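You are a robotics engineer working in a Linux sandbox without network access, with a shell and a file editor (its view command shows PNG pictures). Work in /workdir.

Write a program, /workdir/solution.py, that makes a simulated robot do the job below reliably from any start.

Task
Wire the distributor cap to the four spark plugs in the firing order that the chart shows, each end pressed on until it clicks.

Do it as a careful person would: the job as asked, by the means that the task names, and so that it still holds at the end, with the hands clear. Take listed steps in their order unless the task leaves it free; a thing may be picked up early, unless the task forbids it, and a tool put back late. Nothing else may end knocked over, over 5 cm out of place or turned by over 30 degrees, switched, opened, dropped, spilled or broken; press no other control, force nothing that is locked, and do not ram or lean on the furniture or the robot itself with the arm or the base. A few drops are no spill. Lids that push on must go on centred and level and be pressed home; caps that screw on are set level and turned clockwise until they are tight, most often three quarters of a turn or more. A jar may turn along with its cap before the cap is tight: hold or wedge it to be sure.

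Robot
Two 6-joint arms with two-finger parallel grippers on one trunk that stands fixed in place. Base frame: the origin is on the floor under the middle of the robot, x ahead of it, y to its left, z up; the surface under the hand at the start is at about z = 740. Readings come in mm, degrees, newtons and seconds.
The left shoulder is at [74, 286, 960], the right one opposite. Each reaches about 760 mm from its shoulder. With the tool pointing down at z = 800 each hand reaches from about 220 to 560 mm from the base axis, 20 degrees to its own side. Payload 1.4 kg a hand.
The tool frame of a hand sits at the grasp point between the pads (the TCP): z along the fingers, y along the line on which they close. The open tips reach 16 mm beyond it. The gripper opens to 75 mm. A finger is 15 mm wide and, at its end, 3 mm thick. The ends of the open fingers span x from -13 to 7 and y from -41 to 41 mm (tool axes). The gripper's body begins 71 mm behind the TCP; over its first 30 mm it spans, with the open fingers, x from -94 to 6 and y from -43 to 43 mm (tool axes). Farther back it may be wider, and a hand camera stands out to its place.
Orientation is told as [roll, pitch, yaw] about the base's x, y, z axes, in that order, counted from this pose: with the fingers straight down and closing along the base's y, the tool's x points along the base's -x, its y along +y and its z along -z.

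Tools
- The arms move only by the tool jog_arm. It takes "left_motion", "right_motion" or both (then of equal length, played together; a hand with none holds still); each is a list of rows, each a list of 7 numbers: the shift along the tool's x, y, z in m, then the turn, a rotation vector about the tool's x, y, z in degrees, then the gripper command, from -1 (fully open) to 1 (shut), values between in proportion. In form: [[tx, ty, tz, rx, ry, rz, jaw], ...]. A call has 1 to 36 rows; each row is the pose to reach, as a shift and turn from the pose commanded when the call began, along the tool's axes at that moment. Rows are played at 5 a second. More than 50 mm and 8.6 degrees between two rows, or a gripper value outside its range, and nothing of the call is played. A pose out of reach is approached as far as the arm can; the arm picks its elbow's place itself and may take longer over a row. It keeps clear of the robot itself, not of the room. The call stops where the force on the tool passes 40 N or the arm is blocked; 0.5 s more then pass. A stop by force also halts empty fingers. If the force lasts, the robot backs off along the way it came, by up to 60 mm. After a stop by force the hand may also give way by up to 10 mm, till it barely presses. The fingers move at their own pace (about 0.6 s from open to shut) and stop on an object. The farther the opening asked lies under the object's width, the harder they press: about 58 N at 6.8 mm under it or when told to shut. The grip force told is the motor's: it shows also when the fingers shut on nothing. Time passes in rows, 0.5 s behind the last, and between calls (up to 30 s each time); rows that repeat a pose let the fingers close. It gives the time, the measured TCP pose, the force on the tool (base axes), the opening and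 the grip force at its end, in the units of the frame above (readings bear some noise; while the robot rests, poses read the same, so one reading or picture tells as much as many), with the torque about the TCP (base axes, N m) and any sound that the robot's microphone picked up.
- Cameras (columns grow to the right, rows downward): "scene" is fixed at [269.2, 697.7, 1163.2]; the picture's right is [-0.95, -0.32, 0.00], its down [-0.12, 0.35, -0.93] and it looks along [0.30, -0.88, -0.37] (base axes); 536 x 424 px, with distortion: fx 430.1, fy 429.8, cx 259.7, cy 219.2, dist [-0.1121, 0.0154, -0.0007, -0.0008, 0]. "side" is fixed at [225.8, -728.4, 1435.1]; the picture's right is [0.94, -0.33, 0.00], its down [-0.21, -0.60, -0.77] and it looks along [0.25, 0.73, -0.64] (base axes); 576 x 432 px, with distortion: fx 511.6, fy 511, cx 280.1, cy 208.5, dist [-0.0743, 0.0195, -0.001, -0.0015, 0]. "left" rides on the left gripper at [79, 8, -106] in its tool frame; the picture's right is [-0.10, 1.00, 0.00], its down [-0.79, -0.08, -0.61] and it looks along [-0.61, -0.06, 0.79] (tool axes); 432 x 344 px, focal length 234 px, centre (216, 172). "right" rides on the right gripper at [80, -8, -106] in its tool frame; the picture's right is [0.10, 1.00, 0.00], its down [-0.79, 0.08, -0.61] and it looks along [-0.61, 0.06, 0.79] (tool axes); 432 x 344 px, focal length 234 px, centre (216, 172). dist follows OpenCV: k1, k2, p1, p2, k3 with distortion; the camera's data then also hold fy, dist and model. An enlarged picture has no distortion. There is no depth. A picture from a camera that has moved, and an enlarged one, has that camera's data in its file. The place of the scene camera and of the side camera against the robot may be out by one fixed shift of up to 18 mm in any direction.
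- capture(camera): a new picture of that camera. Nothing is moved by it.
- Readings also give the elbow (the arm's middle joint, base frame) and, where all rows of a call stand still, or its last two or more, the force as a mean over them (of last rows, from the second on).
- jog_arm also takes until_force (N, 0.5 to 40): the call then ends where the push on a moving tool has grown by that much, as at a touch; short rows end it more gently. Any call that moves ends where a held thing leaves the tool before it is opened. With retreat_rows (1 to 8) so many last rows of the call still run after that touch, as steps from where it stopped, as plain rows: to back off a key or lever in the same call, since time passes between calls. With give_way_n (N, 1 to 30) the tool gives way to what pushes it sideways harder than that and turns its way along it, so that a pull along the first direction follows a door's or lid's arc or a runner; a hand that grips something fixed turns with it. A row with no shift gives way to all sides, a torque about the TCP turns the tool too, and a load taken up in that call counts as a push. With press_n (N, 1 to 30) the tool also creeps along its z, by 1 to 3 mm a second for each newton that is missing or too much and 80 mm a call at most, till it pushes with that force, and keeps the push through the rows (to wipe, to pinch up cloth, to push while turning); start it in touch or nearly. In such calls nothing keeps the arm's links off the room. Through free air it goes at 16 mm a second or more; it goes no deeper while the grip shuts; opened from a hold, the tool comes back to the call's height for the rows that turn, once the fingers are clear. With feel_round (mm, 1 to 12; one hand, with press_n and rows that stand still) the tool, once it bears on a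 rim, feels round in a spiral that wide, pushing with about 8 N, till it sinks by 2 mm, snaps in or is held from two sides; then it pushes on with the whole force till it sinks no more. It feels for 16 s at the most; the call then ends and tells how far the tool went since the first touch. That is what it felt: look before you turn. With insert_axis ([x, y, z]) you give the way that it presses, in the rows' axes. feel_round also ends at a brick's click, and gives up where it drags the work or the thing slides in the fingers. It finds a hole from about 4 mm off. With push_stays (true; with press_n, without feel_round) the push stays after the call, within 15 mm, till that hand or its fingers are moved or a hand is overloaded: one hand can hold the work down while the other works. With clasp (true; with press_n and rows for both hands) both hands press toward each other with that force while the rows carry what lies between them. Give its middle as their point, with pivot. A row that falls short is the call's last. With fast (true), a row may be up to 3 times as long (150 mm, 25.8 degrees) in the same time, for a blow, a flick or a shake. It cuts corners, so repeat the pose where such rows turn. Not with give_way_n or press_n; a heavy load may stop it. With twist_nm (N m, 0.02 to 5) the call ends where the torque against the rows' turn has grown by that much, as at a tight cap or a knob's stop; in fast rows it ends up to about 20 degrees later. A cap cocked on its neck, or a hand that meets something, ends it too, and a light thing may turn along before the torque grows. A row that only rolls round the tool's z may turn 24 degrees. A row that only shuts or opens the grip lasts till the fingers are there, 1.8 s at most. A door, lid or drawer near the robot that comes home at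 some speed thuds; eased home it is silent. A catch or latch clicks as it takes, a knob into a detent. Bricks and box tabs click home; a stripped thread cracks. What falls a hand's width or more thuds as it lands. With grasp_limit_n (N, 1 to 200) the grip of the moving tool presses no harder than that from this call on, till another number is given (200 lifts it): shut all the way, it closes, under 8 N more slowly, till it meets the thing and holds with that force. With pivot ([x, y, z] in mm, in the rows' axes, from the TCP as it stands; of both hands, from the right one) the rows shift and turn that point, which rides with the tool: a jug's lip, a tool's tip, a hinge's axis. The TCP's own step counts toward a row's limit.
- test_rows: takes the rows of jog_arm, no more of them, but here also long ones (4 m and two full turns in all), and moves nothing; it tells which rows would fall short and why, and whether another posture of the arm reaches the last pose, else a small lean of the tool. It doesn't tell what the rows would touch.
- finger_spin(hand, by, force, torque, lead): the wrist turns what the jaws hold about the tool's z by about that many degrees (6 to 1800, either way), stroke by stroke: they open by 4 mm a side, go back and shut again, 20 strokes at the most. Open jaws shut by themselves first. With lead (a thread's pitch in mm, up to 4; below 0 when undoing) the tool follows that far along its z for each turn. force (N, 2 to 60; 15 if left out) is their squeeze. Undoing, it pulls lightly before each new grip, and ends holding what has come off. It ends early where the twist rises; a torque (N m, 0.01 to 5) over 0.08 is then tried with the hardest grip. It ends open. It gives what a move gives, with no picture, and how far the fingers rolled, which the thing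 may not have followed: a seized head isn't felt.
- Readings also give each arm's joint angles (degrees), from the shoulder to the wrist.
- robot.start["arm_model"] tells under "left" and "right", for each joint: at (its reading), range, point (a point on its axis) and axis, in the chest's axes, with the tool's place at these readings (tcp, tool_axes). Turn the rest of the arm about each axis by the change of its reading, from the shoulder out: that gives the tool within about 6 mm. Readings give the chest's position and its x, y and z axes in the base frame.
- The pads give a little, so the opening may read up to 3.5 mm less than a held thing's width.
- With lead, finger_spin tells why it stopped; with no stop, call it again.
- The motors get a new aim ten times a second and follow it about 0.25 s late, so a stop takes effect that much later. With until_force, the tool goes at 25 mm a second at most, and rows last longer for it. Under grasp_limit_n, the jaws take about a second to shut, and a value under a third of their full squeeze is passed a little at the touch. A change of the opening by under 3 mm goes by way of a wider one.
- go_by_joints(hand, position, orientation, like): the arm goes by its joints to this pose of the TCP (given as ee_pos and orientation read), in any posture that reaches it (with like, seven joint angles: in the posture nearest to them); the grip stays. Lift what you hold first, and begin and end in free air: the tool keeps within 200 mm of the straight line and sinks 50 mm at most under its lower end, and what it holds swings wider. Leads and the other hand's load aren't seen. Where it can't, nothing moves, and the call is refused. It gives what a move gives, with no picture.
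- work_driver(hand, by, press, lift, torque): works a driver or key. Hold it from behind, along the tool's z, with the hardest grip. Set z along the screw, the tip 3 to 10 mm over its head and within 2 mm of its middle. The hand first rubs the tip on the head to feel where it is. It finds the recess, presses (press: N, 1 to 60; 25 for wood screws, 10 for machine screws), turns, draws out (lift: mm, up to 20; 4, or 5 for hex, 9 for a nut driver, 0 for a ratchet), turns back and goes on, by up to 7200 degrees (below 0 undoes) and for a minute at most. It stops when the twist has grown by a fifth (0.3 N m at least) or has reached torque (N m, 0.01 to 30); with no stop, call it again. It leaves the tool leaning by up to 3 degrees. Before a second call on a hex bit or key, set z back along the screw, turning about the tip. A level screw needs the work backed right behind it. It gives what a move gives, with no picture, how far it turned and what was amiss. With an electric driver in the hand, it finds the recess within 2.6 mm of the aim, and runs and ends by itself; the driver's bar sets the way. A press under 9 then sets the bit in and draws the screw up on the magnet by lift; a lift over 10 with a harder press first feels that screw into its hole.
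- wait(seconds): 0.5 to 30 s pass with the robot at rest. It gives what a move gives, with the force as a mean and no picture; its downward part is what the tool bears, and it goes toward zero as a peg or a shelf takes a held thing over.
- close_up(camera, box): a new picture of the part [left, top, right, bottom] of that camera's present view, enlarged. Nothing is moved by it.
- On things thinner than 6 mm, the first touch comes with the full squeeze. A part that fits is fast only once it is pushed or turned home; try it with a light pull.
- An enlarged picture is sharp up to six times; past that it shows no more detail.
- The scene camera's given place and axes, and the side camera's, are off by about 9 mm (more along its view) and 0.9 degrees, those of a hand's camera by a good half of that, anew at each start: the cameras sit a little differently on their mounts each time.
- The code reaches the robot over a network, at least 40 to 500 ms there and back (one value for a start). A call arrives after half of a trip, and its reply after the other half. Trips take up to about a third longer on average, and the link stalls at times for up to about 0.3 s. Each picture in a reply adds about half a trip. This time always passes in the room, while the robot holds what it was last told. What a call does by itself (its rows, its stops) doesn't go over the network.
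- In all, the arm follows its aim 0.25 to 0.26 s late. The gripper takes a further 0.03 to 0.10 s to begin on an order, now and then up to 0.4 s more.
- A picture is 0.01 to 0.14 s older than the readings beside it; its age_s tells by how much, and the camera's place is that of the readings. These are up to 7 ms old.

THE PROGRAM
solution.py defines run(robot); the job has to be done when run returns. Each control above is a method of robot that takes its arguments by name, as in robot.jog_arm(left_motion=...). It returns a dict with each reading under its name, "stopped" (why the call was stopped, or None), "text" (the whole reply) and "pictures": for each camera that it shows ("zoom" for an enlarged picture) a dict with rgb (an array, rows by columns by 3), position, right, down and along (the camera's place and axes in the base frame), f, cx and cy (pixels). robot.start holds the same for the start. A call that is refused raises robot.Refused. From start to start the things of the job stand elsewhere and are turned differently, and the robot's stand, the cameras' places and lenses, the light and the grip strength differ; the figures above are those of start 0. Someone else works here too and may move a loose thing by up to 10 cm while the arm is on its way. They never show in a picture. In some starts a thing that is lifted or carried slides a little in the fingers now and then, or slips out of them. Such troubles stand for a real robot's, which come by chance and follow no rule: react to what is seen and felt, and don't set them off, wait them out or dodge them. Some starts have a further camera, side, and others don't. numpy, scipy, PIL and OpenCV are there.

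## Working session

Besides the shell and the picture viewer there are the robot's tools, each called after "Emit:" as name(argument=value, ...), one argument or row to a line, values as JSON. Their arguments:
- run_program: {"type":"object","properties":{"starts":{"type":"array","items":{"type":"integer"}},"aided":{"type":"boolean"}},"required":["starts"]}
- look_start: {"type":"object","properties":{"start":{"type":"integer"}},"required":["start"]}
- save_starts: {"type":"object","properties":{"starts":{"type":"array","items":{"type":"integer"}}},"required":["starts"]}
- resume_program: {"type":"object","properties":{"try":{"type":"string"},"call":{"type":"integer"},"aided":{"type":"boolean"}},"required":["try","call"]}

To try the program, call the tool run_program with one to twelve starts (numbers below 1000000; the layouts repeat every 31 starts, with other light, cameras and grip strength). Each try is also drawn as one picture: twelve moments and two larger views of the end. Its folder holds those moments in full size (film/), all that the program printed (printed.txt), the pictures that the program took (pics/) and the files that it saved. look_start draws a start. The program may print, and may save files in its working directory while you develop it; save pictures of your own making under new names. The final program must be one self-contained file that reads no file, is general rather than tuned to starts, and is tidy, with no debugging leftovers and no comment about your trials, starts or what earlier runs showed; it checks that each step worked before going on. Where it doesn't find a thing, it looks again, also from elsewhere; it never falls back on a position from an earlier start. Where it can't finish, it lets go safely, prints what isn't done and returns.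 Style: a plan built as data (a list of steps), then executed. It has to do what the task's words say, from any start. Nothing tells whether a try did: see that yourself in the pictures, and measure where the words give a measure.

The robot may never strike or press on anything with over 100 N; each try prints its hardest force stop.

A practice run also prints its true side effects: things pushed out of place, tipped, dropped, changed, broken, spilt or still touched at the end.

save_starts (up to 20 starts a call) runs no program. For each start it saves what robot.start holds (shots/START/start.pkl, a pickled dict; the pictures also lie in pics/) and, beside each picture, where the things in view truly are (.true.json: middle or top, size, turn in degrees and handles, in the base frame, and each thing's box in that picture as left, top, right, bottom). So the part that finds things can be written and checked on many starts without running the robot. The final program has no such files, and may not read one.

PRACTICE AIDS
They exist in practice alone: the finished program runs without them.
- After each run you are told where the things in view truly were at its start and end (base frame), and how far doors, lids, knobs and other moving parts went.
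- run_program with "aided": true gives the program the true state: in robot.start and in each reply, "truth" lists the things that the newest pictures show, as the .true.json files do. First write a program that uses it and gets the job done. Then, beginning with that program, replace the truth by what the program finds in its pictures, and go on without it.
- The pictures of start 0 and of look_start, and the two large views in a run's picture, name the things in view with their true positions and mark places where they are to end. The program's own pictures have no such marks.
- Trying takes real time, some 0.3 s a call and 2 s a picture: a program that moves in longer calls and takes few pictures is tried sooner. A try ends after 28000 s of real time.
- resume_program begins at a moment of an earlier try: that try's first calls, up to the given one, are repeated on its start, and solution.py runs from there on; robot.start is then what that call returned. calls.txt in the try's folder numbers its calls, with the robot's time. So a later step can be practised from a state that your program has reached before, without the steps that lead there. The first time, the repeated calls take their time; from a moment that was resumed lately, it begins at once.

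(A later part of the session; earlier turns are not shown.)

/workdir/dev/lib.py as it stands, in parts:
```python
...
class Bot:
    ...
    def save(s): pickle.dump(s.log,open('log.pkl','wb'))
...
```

View /workdir/runs/046_start352/film.png

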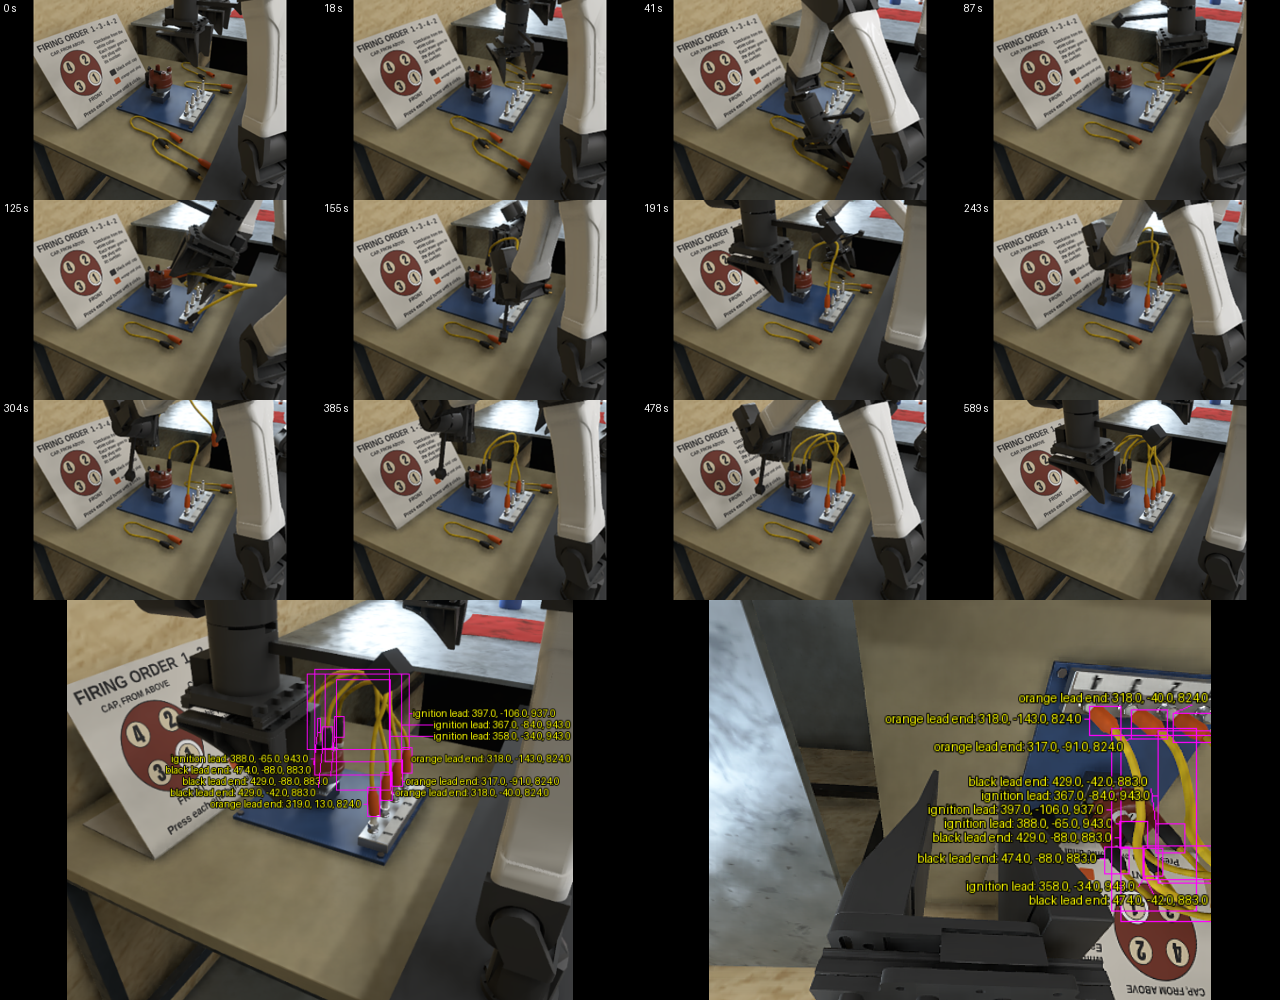

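```bash
cd /workdir && ls runs/046_start352 && ls shots | tr '\n' ' ' && echo && ls shots/0 shots/0/pics 2>/dev/null; for d in runs/046_*; do echo "$d: thud=$(grep -ci thud $d/calls.txt) self=$(grep -ci 'itself\|clear of' $d/calls.txt) left_tool=$(grep -ci 'left the tool' $d/calls.txt)"; done; head -5 runs/046_start352/calls.txt; cat dev/calls.py | head -40; sed -n 1,70p solution.py
```

```text
calls.txt
film
film.png
pics
printed.txt
solution.py
0 1 10 11 12 13 14 15 16 17 18 19 2 20 21 22 23 24 25 26 27 28 29 3 30 4 5 6 7 8 9 
shots/0:
pics
start.pkl

shots/0/pics:
000_left.json
000_left.png
000_left.true.json
000_right.json
000_right.png
000_right.true.json
000_scene.json
000_scene.png
000_scene.true.json
000_side.json
000_side.png
000_side.true.json
runs/046_start341: thud=0 self=0 left_tool=0
runs/046_start342: thud=0 self=0 left_tool=0
runs/046_start343: thud=0 self=0 left_tool=0
runs/046_start345: thud=0 self=0 left_tool=0
runs/046_start347: thud=0 self=0 left_tool=0
runs/046_start349: thud=0 self=0 left_tool=0
runs/046_start350: thud=0 self=0 left_tool=0
runs/046_start351: thud=0 self=0 left_tool=0
runs/046_start352: thud=0 self=0 left_tool=0
runs/046_start355: thud=0 self=0 left_tool=0
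runs/046_start356: thud=0 self=0 left_tool=0
runs/046_start357: thud=0 self=0 left_tool=0
1 0.2 s capture
2 0.3 s capture
3 1.0 s capture
4 1.3 s capture
5 3.7 s jog_arm
import sys;sys.path.insert(0,'/workdir/dev')
import pickle,re
L=pickle.load(open(f'/workdir/runs/{sys.argv[1]}/log.pkl','rb'));a,b=map(int,sys.argv[2].split('-'));hs=sys.argv[3:] or ['left','right']
for i in range(a,b+1):
    n,k,r=L[i]
    if n!='jog_arm':continue
    print(i,{x[0]:len(y) for x,y in k.items()},*[f"{h[0]} {[round(v) for v in r[h+'_joint angles']]} {[round(v) for v in r[h+'_ee_pos']]} F{[round(v) for v in r[h+'_force']]}" for h in hs],[l[:1]+l[l.find('(row'):] for l in r['text'].split('\n') if 'out of reach' in l],(r['stopped'] or '')[:70])
"""Wires a distributor cap to four spark plugs, with both hands and by the hands' cameras.

One hand lifts a lead by one end and the other takes the hanging end. Both carry the lead over
the board, and each lines its end up with its post and presses until the end is heard to snap.
Lengths are in mm, angles in degrees and forces in newtons; poses are 4 x 4 matrices.
"""
import re
from collections import Counter, namedtuple
from contextlib import suppress
from functools import partial

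import cv2
import numpy as np
from scipy.optimize import linear_sum_assignment
from scipy.spatial.transform import Rotation

X_AXIS, Y_AXIS, UP = np.eye(3)
HANDS = ("left", "right")
KINDS = ("black", "orange")
OTHER = {"left": "right", "right": "left", "black": "orange", "orange": "black"}
SIDE = {"left": 1, "right": -1}
TABLE = 740.0


class Trouble(Exception):
    """A step did not work."""


class Blocked(Trouble):
    """An arm did not get where it was sent."""


class Barred(Blocked):
    """The robot held an arm back, for its joints' limits or to keep clear of itself."""


# ---------------------------------------------------------------- geometry

def length(v):
    return np.linalg.norm(v, axis=-1)


def unit(v):
    return np.asarray(v, float) / np.maximum(length(v), 1e-9)[..., None]


def dot(a, b):
    return (a * b).sum(-1)


def turn(axis, degrees):
    """Rotation matrices about an axis."""
    vectors = np.nan_to_num(np.radians(np.asarray(degrees, float))[..., None] * axis)
    return Rotation.from_rotvec(vectors.reshape(-1, 3)).as_matrix().reshape(vectors.shape + (3,))


def angle_between(a, b):
    return np.degrees(np.arccos(np.clip(dot(unit(a), unit(b)), -1, 1)))


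def angle_about(axis, a, b):
    """The signed angle from a to b, seen along an axis."""
    return np.degrees(np.arctan2(dot(axis, np.cross(a, b)), dot(a, b) - dot(a, axis) * dot(b, axis)))


def heading(v):
    return angle_about(UP, X_AXIS, v)


def frame(rotation=np.eye(3), origin=(0, 0, 0)):
```

```bash
cd /workdir && python3 - <<'E'
import pickle, numpy as np, cv2, json
from PIL import Image, ImageDraw
tiles=[]
for s in range(31):
    im=Image.open(f'shots/{s}/pics/000_scene.png').convert('RGB')
    w,h=im.size
    t=im.crop((0,int(h*0.05),int(w*0.62),int(h*0.72))).resize((330,282),Image.LANCZOS)
    ImageDraw.Draw(t).text((4,4),str(s),fill=(255,0,255))
    tiles.append(t)
W=6
sheet=Image.new('RGB',(330*W,282*6))
for i,t in enumerate(tiles): sheet.paste(t,((i%W)*330,(i//W)*282))
sheet.save('view/charts_all.png')
E
grep -n "FIRING\|ORDER" solution.py; grep -h . runs/046_*/printed.txt | grep -v truly | sort | uniq -c; grep -h . runs/045_*/printed.txt | grep -v truly | cut -c1-150 | sort | uniq -c; for d in runs/045_* runs/046_*; do cmp -s $d/solution.py solution.py || echo "differs $d"; done
```

```text
192:        found = cv2.remap(self.rgb, table, None, cv2.INTER_LINEAR, borderMode=cv2.BORDER_REPLICATE)
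360:                                      cv2.INTER_LINEAR, borderMode=cv2.BORDER_REPLICATE) for s in (-blur, blur))
430:FIRING_ORDER = (1, 3, 4, 2)
431:TOWERS = dict(zip(FIRING_ORDER, [(-23.0, -23.0), (-23.0, 23.0), (23.0, 23.0), (23.0, -23.0)]))
432:PLUGS = {number: (-135.2, 130.0 - 52 * number) for number in FIRING_ORDER}
1290:        gaps = (self.mover.distance(centres, SOLIDS[2:], FIRING_ORDER[:FIRING_ORDER.index(cylinder)]) - radii).min((0, -1))
1309:        remaining, ends = FIRING_ORDER[FIRING_ORDER.index(cylinder):], []
1732:    for cylinder in FIRING_ORDER:
1764:    missing = [str(cylinder) for cylinder in FIRING_ORDER if cylinder not in job.wired]
1767:    elif job.rig.heard.count("snap") - job.rig.heard.count("pop") < len(KINDS) * len(FIRING_ORDER):
     12 All four leads are on.
      1 enter 2 orange: the orange end sits badly between the fingers
      1 line_up 1 orange: the orange end sits badly between the fingers
      2 line_up 2 orange: the orange end sits badly between the fingers
      1 line_up 4 orange: the orange end sits badly between the fingers
      1 pick_up 1: stopped in row 5 (right hand): the held thing left the tool; the commanded pose is now the measured one
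      1 pick_up 4: joint 4 at its end (1 is at the shoulder)
      1 press 3 orange: the orange end did not go home on its post
      1 share 1: the hanging black end was not seen
      1 share 1: the hanging orange end was not seen
     12 All four leads are on.
      1 carry 3: stopped in row 8 (left hand): the arm was blocked (arm near the other arm); the commanded pose is now the measured one
      1 carry 3: the arm would meet the other arm
      1 enter 3 black: the black end is not seen between the fingers
      1 enter 4 orange: the orange end did not go home on its post
      1 line_up 2 orange: the orange end sits badly between the fingers
      1 line_up 3 black: the black end sits badly between the fingers
      1 pick_up 1: the arm would meet the other arm
      1 pick_up 2: stopped in row 9 (left hand): the held thing left the tool; the commanded pose is now the measured one
      1 pick_up 2: the black end is no longer where it was seen
      1 pick_up 3: stopped in row 1 (right hand): the held thing left the tool; the commanded pose is now the measured one
      1 pick_up 3: stopped in row 8 (right hand): the held thing left the tool; the commanded pose is now the measured one
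      1 pick_up 4: stopped in row 1 (right hand): the held thing left the tool; the commanded pose is now the measured one
      1 share 1: the arm would meet the other arm
      1 share 1: the hanging black end was not seen
      1 share 1: the hanging orange end was not seen
      1 share 1: the orange end is not seen well from close by
      3 share 1: there is no room to take the hanging end
      1 share 2: the arm would meet the robot's body
      1 share 2: the hanging black end was not seen
      2 share 3: the hanging black end was not seen
      3 share 3: there is no room to take the hanging end
      1 share 4: the right hand does not hold the orange end
```

View /workdir/view/charts_all.png

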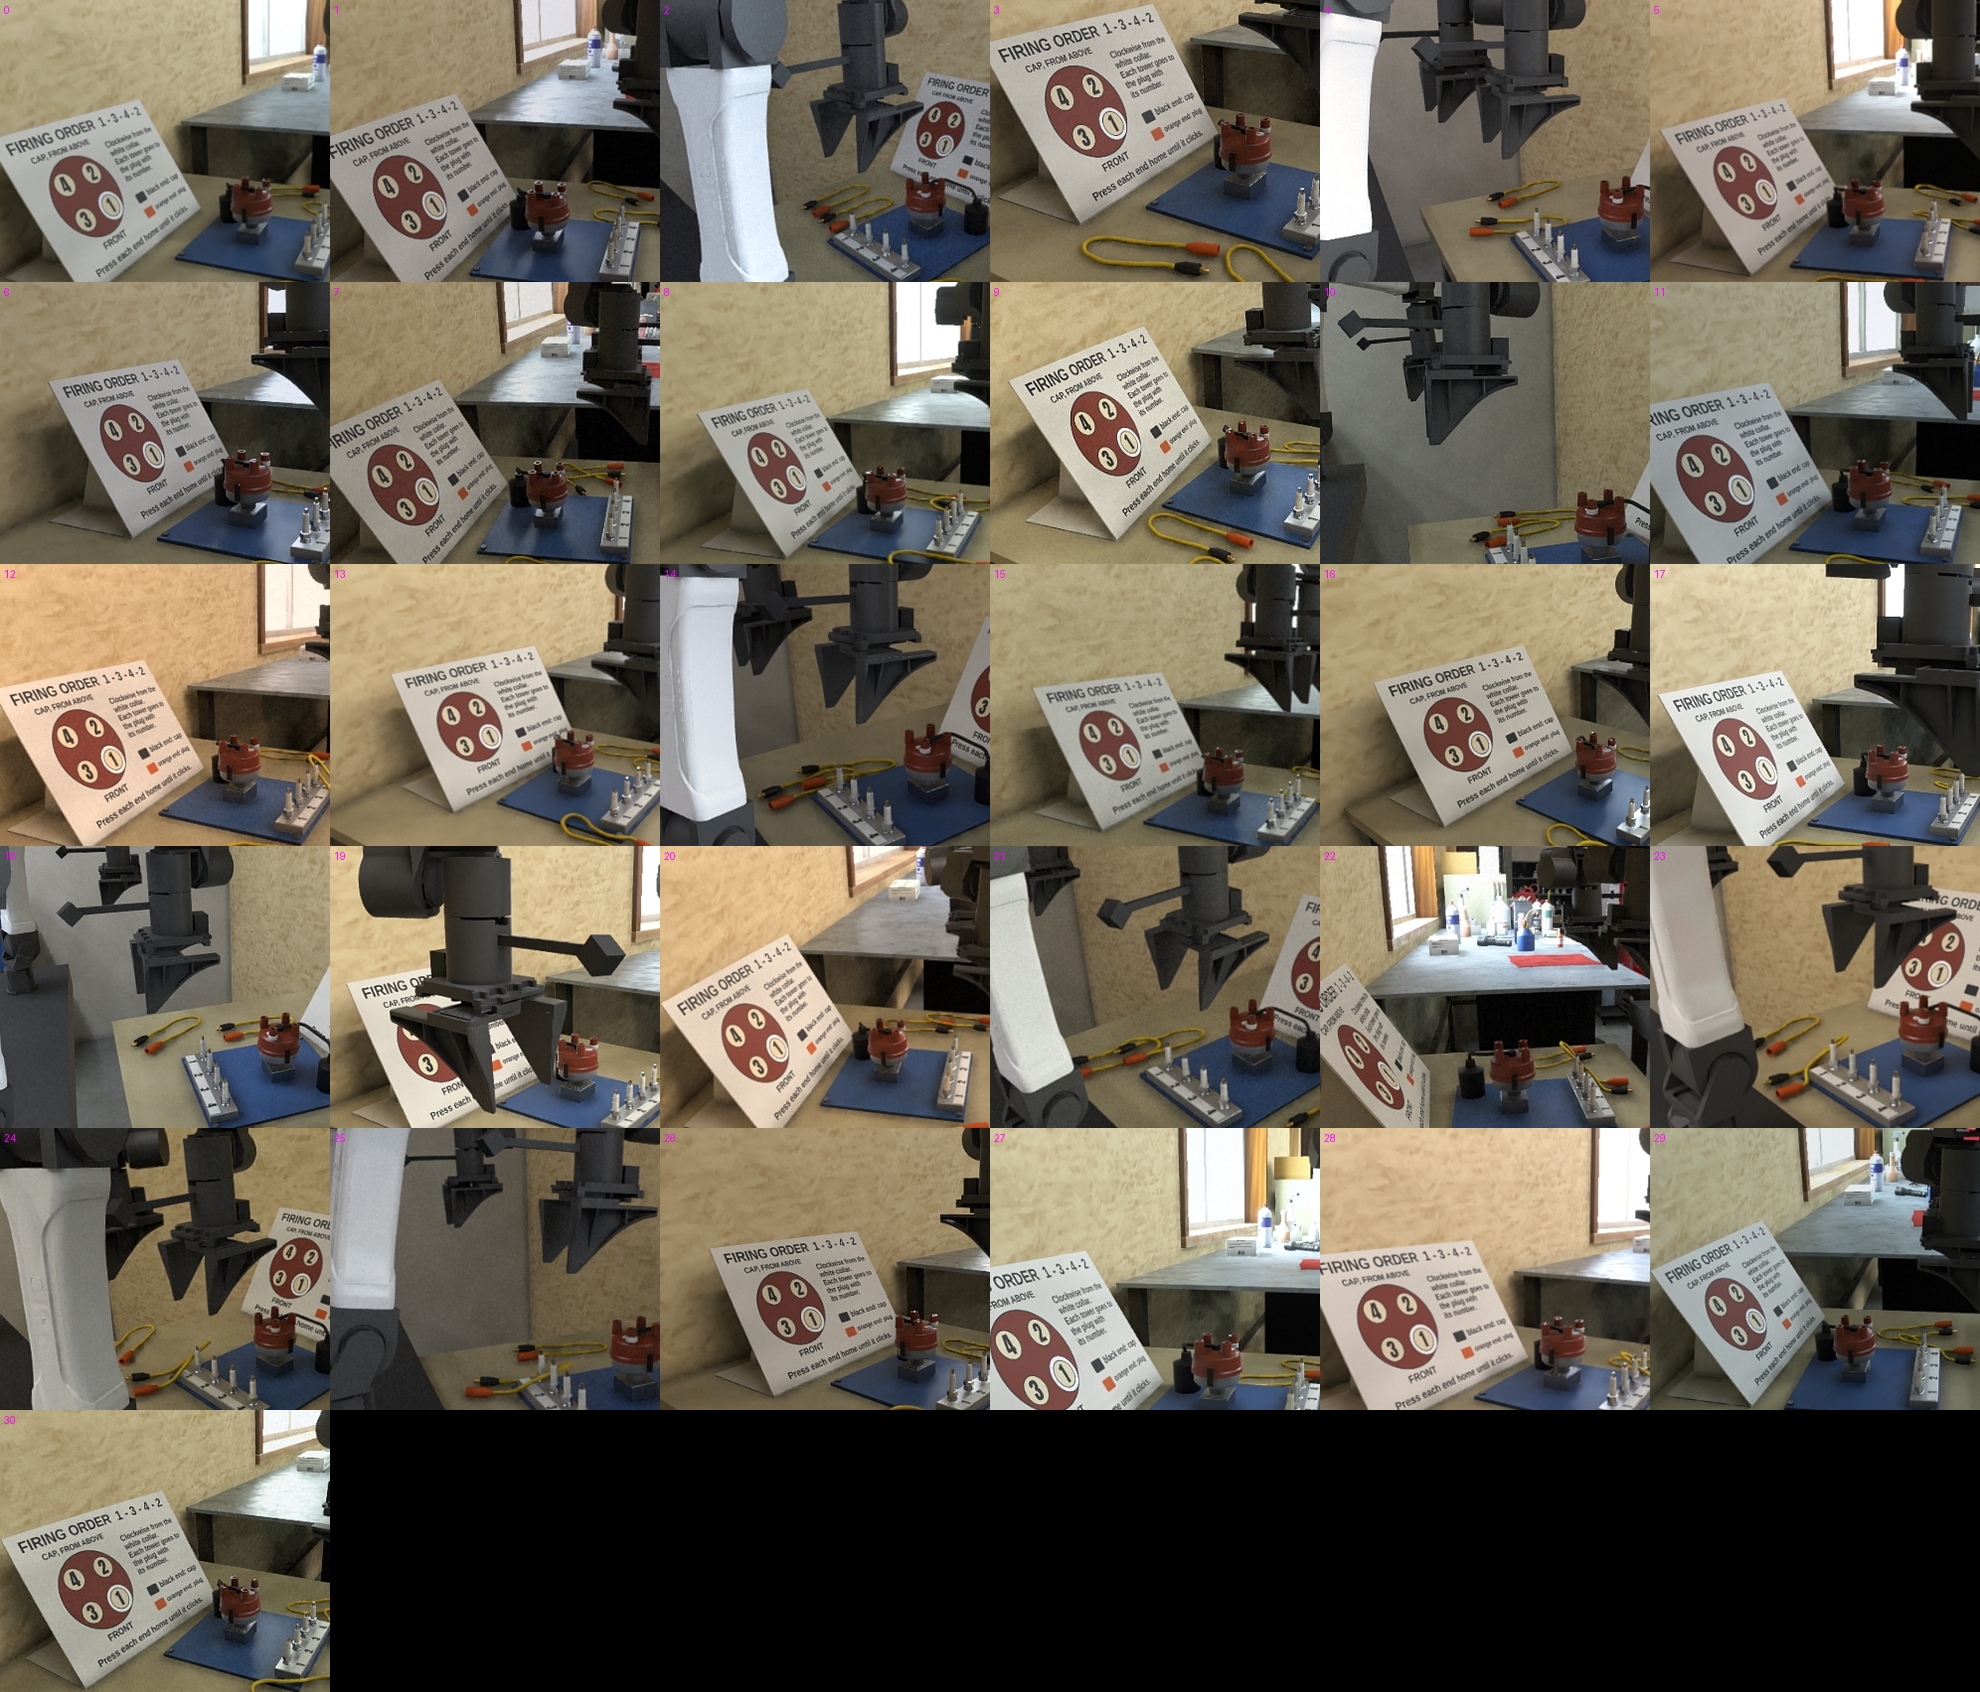

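```bash
cd /workdir && python3 - <<'E'
from PIL import Image, ImageDraw
import os
S=[2,4,10,14,18,19,21,22,23,24,25]
tiles=[]
for s in S:
    im=Image.open(f'shots/{s}/pics/000_scene.png').convert('RGB').resize((490,388),Image.LANCZOS)
    ImageDraw.Draw(im).text((4,4),str(s),fill=(255,0,255)); tiles.append(im)
sheet=Image.new('RGB',(490*4,388*3))
for i,t in enumerate(tiles): sheet.paste(t,((i%4)*490,(i//4)*388))
sheet.save('view/charts_rest.png')
E
cmp solution.py dev/solution_045.py && echo unchanged
```

```text
unchanged
```

View /workdir/view/charts_rest.png

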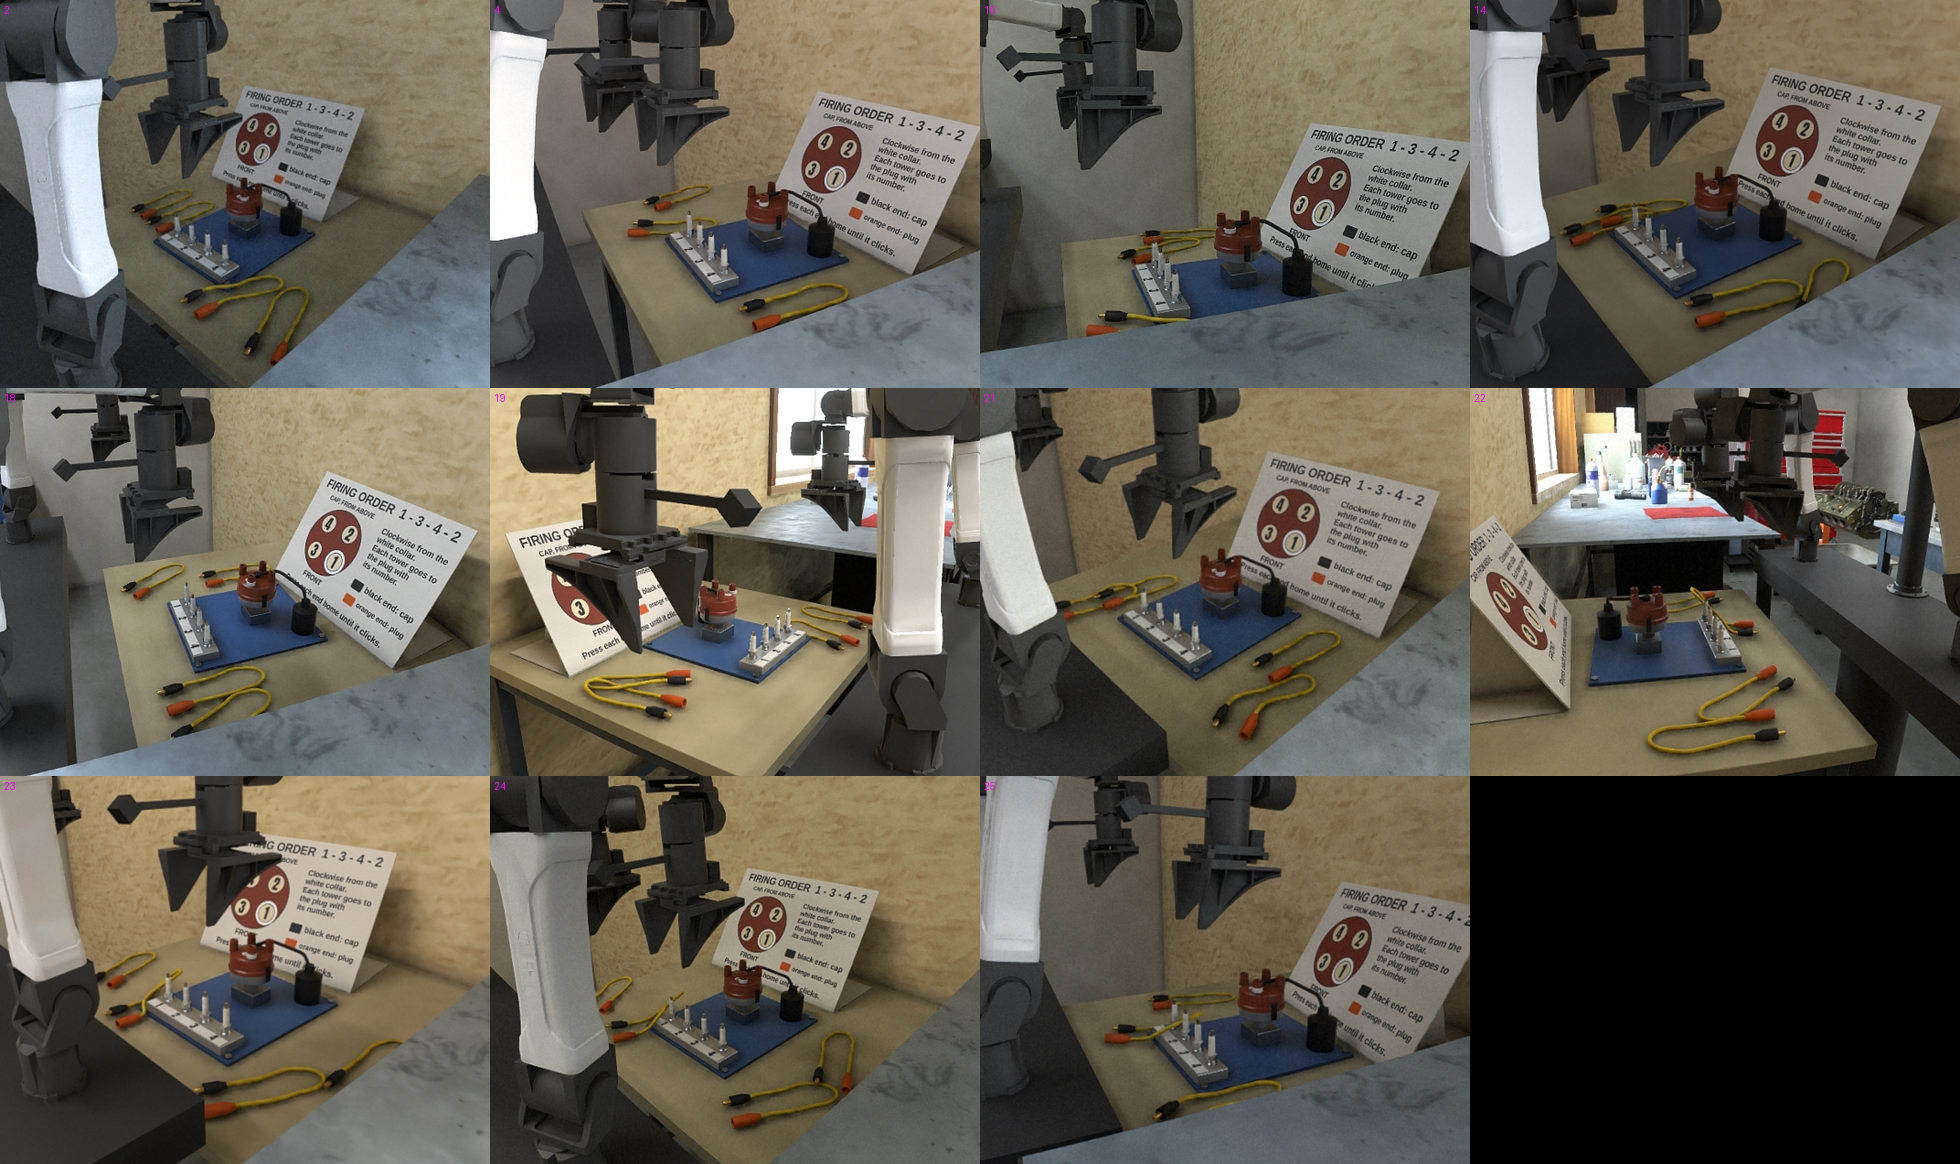

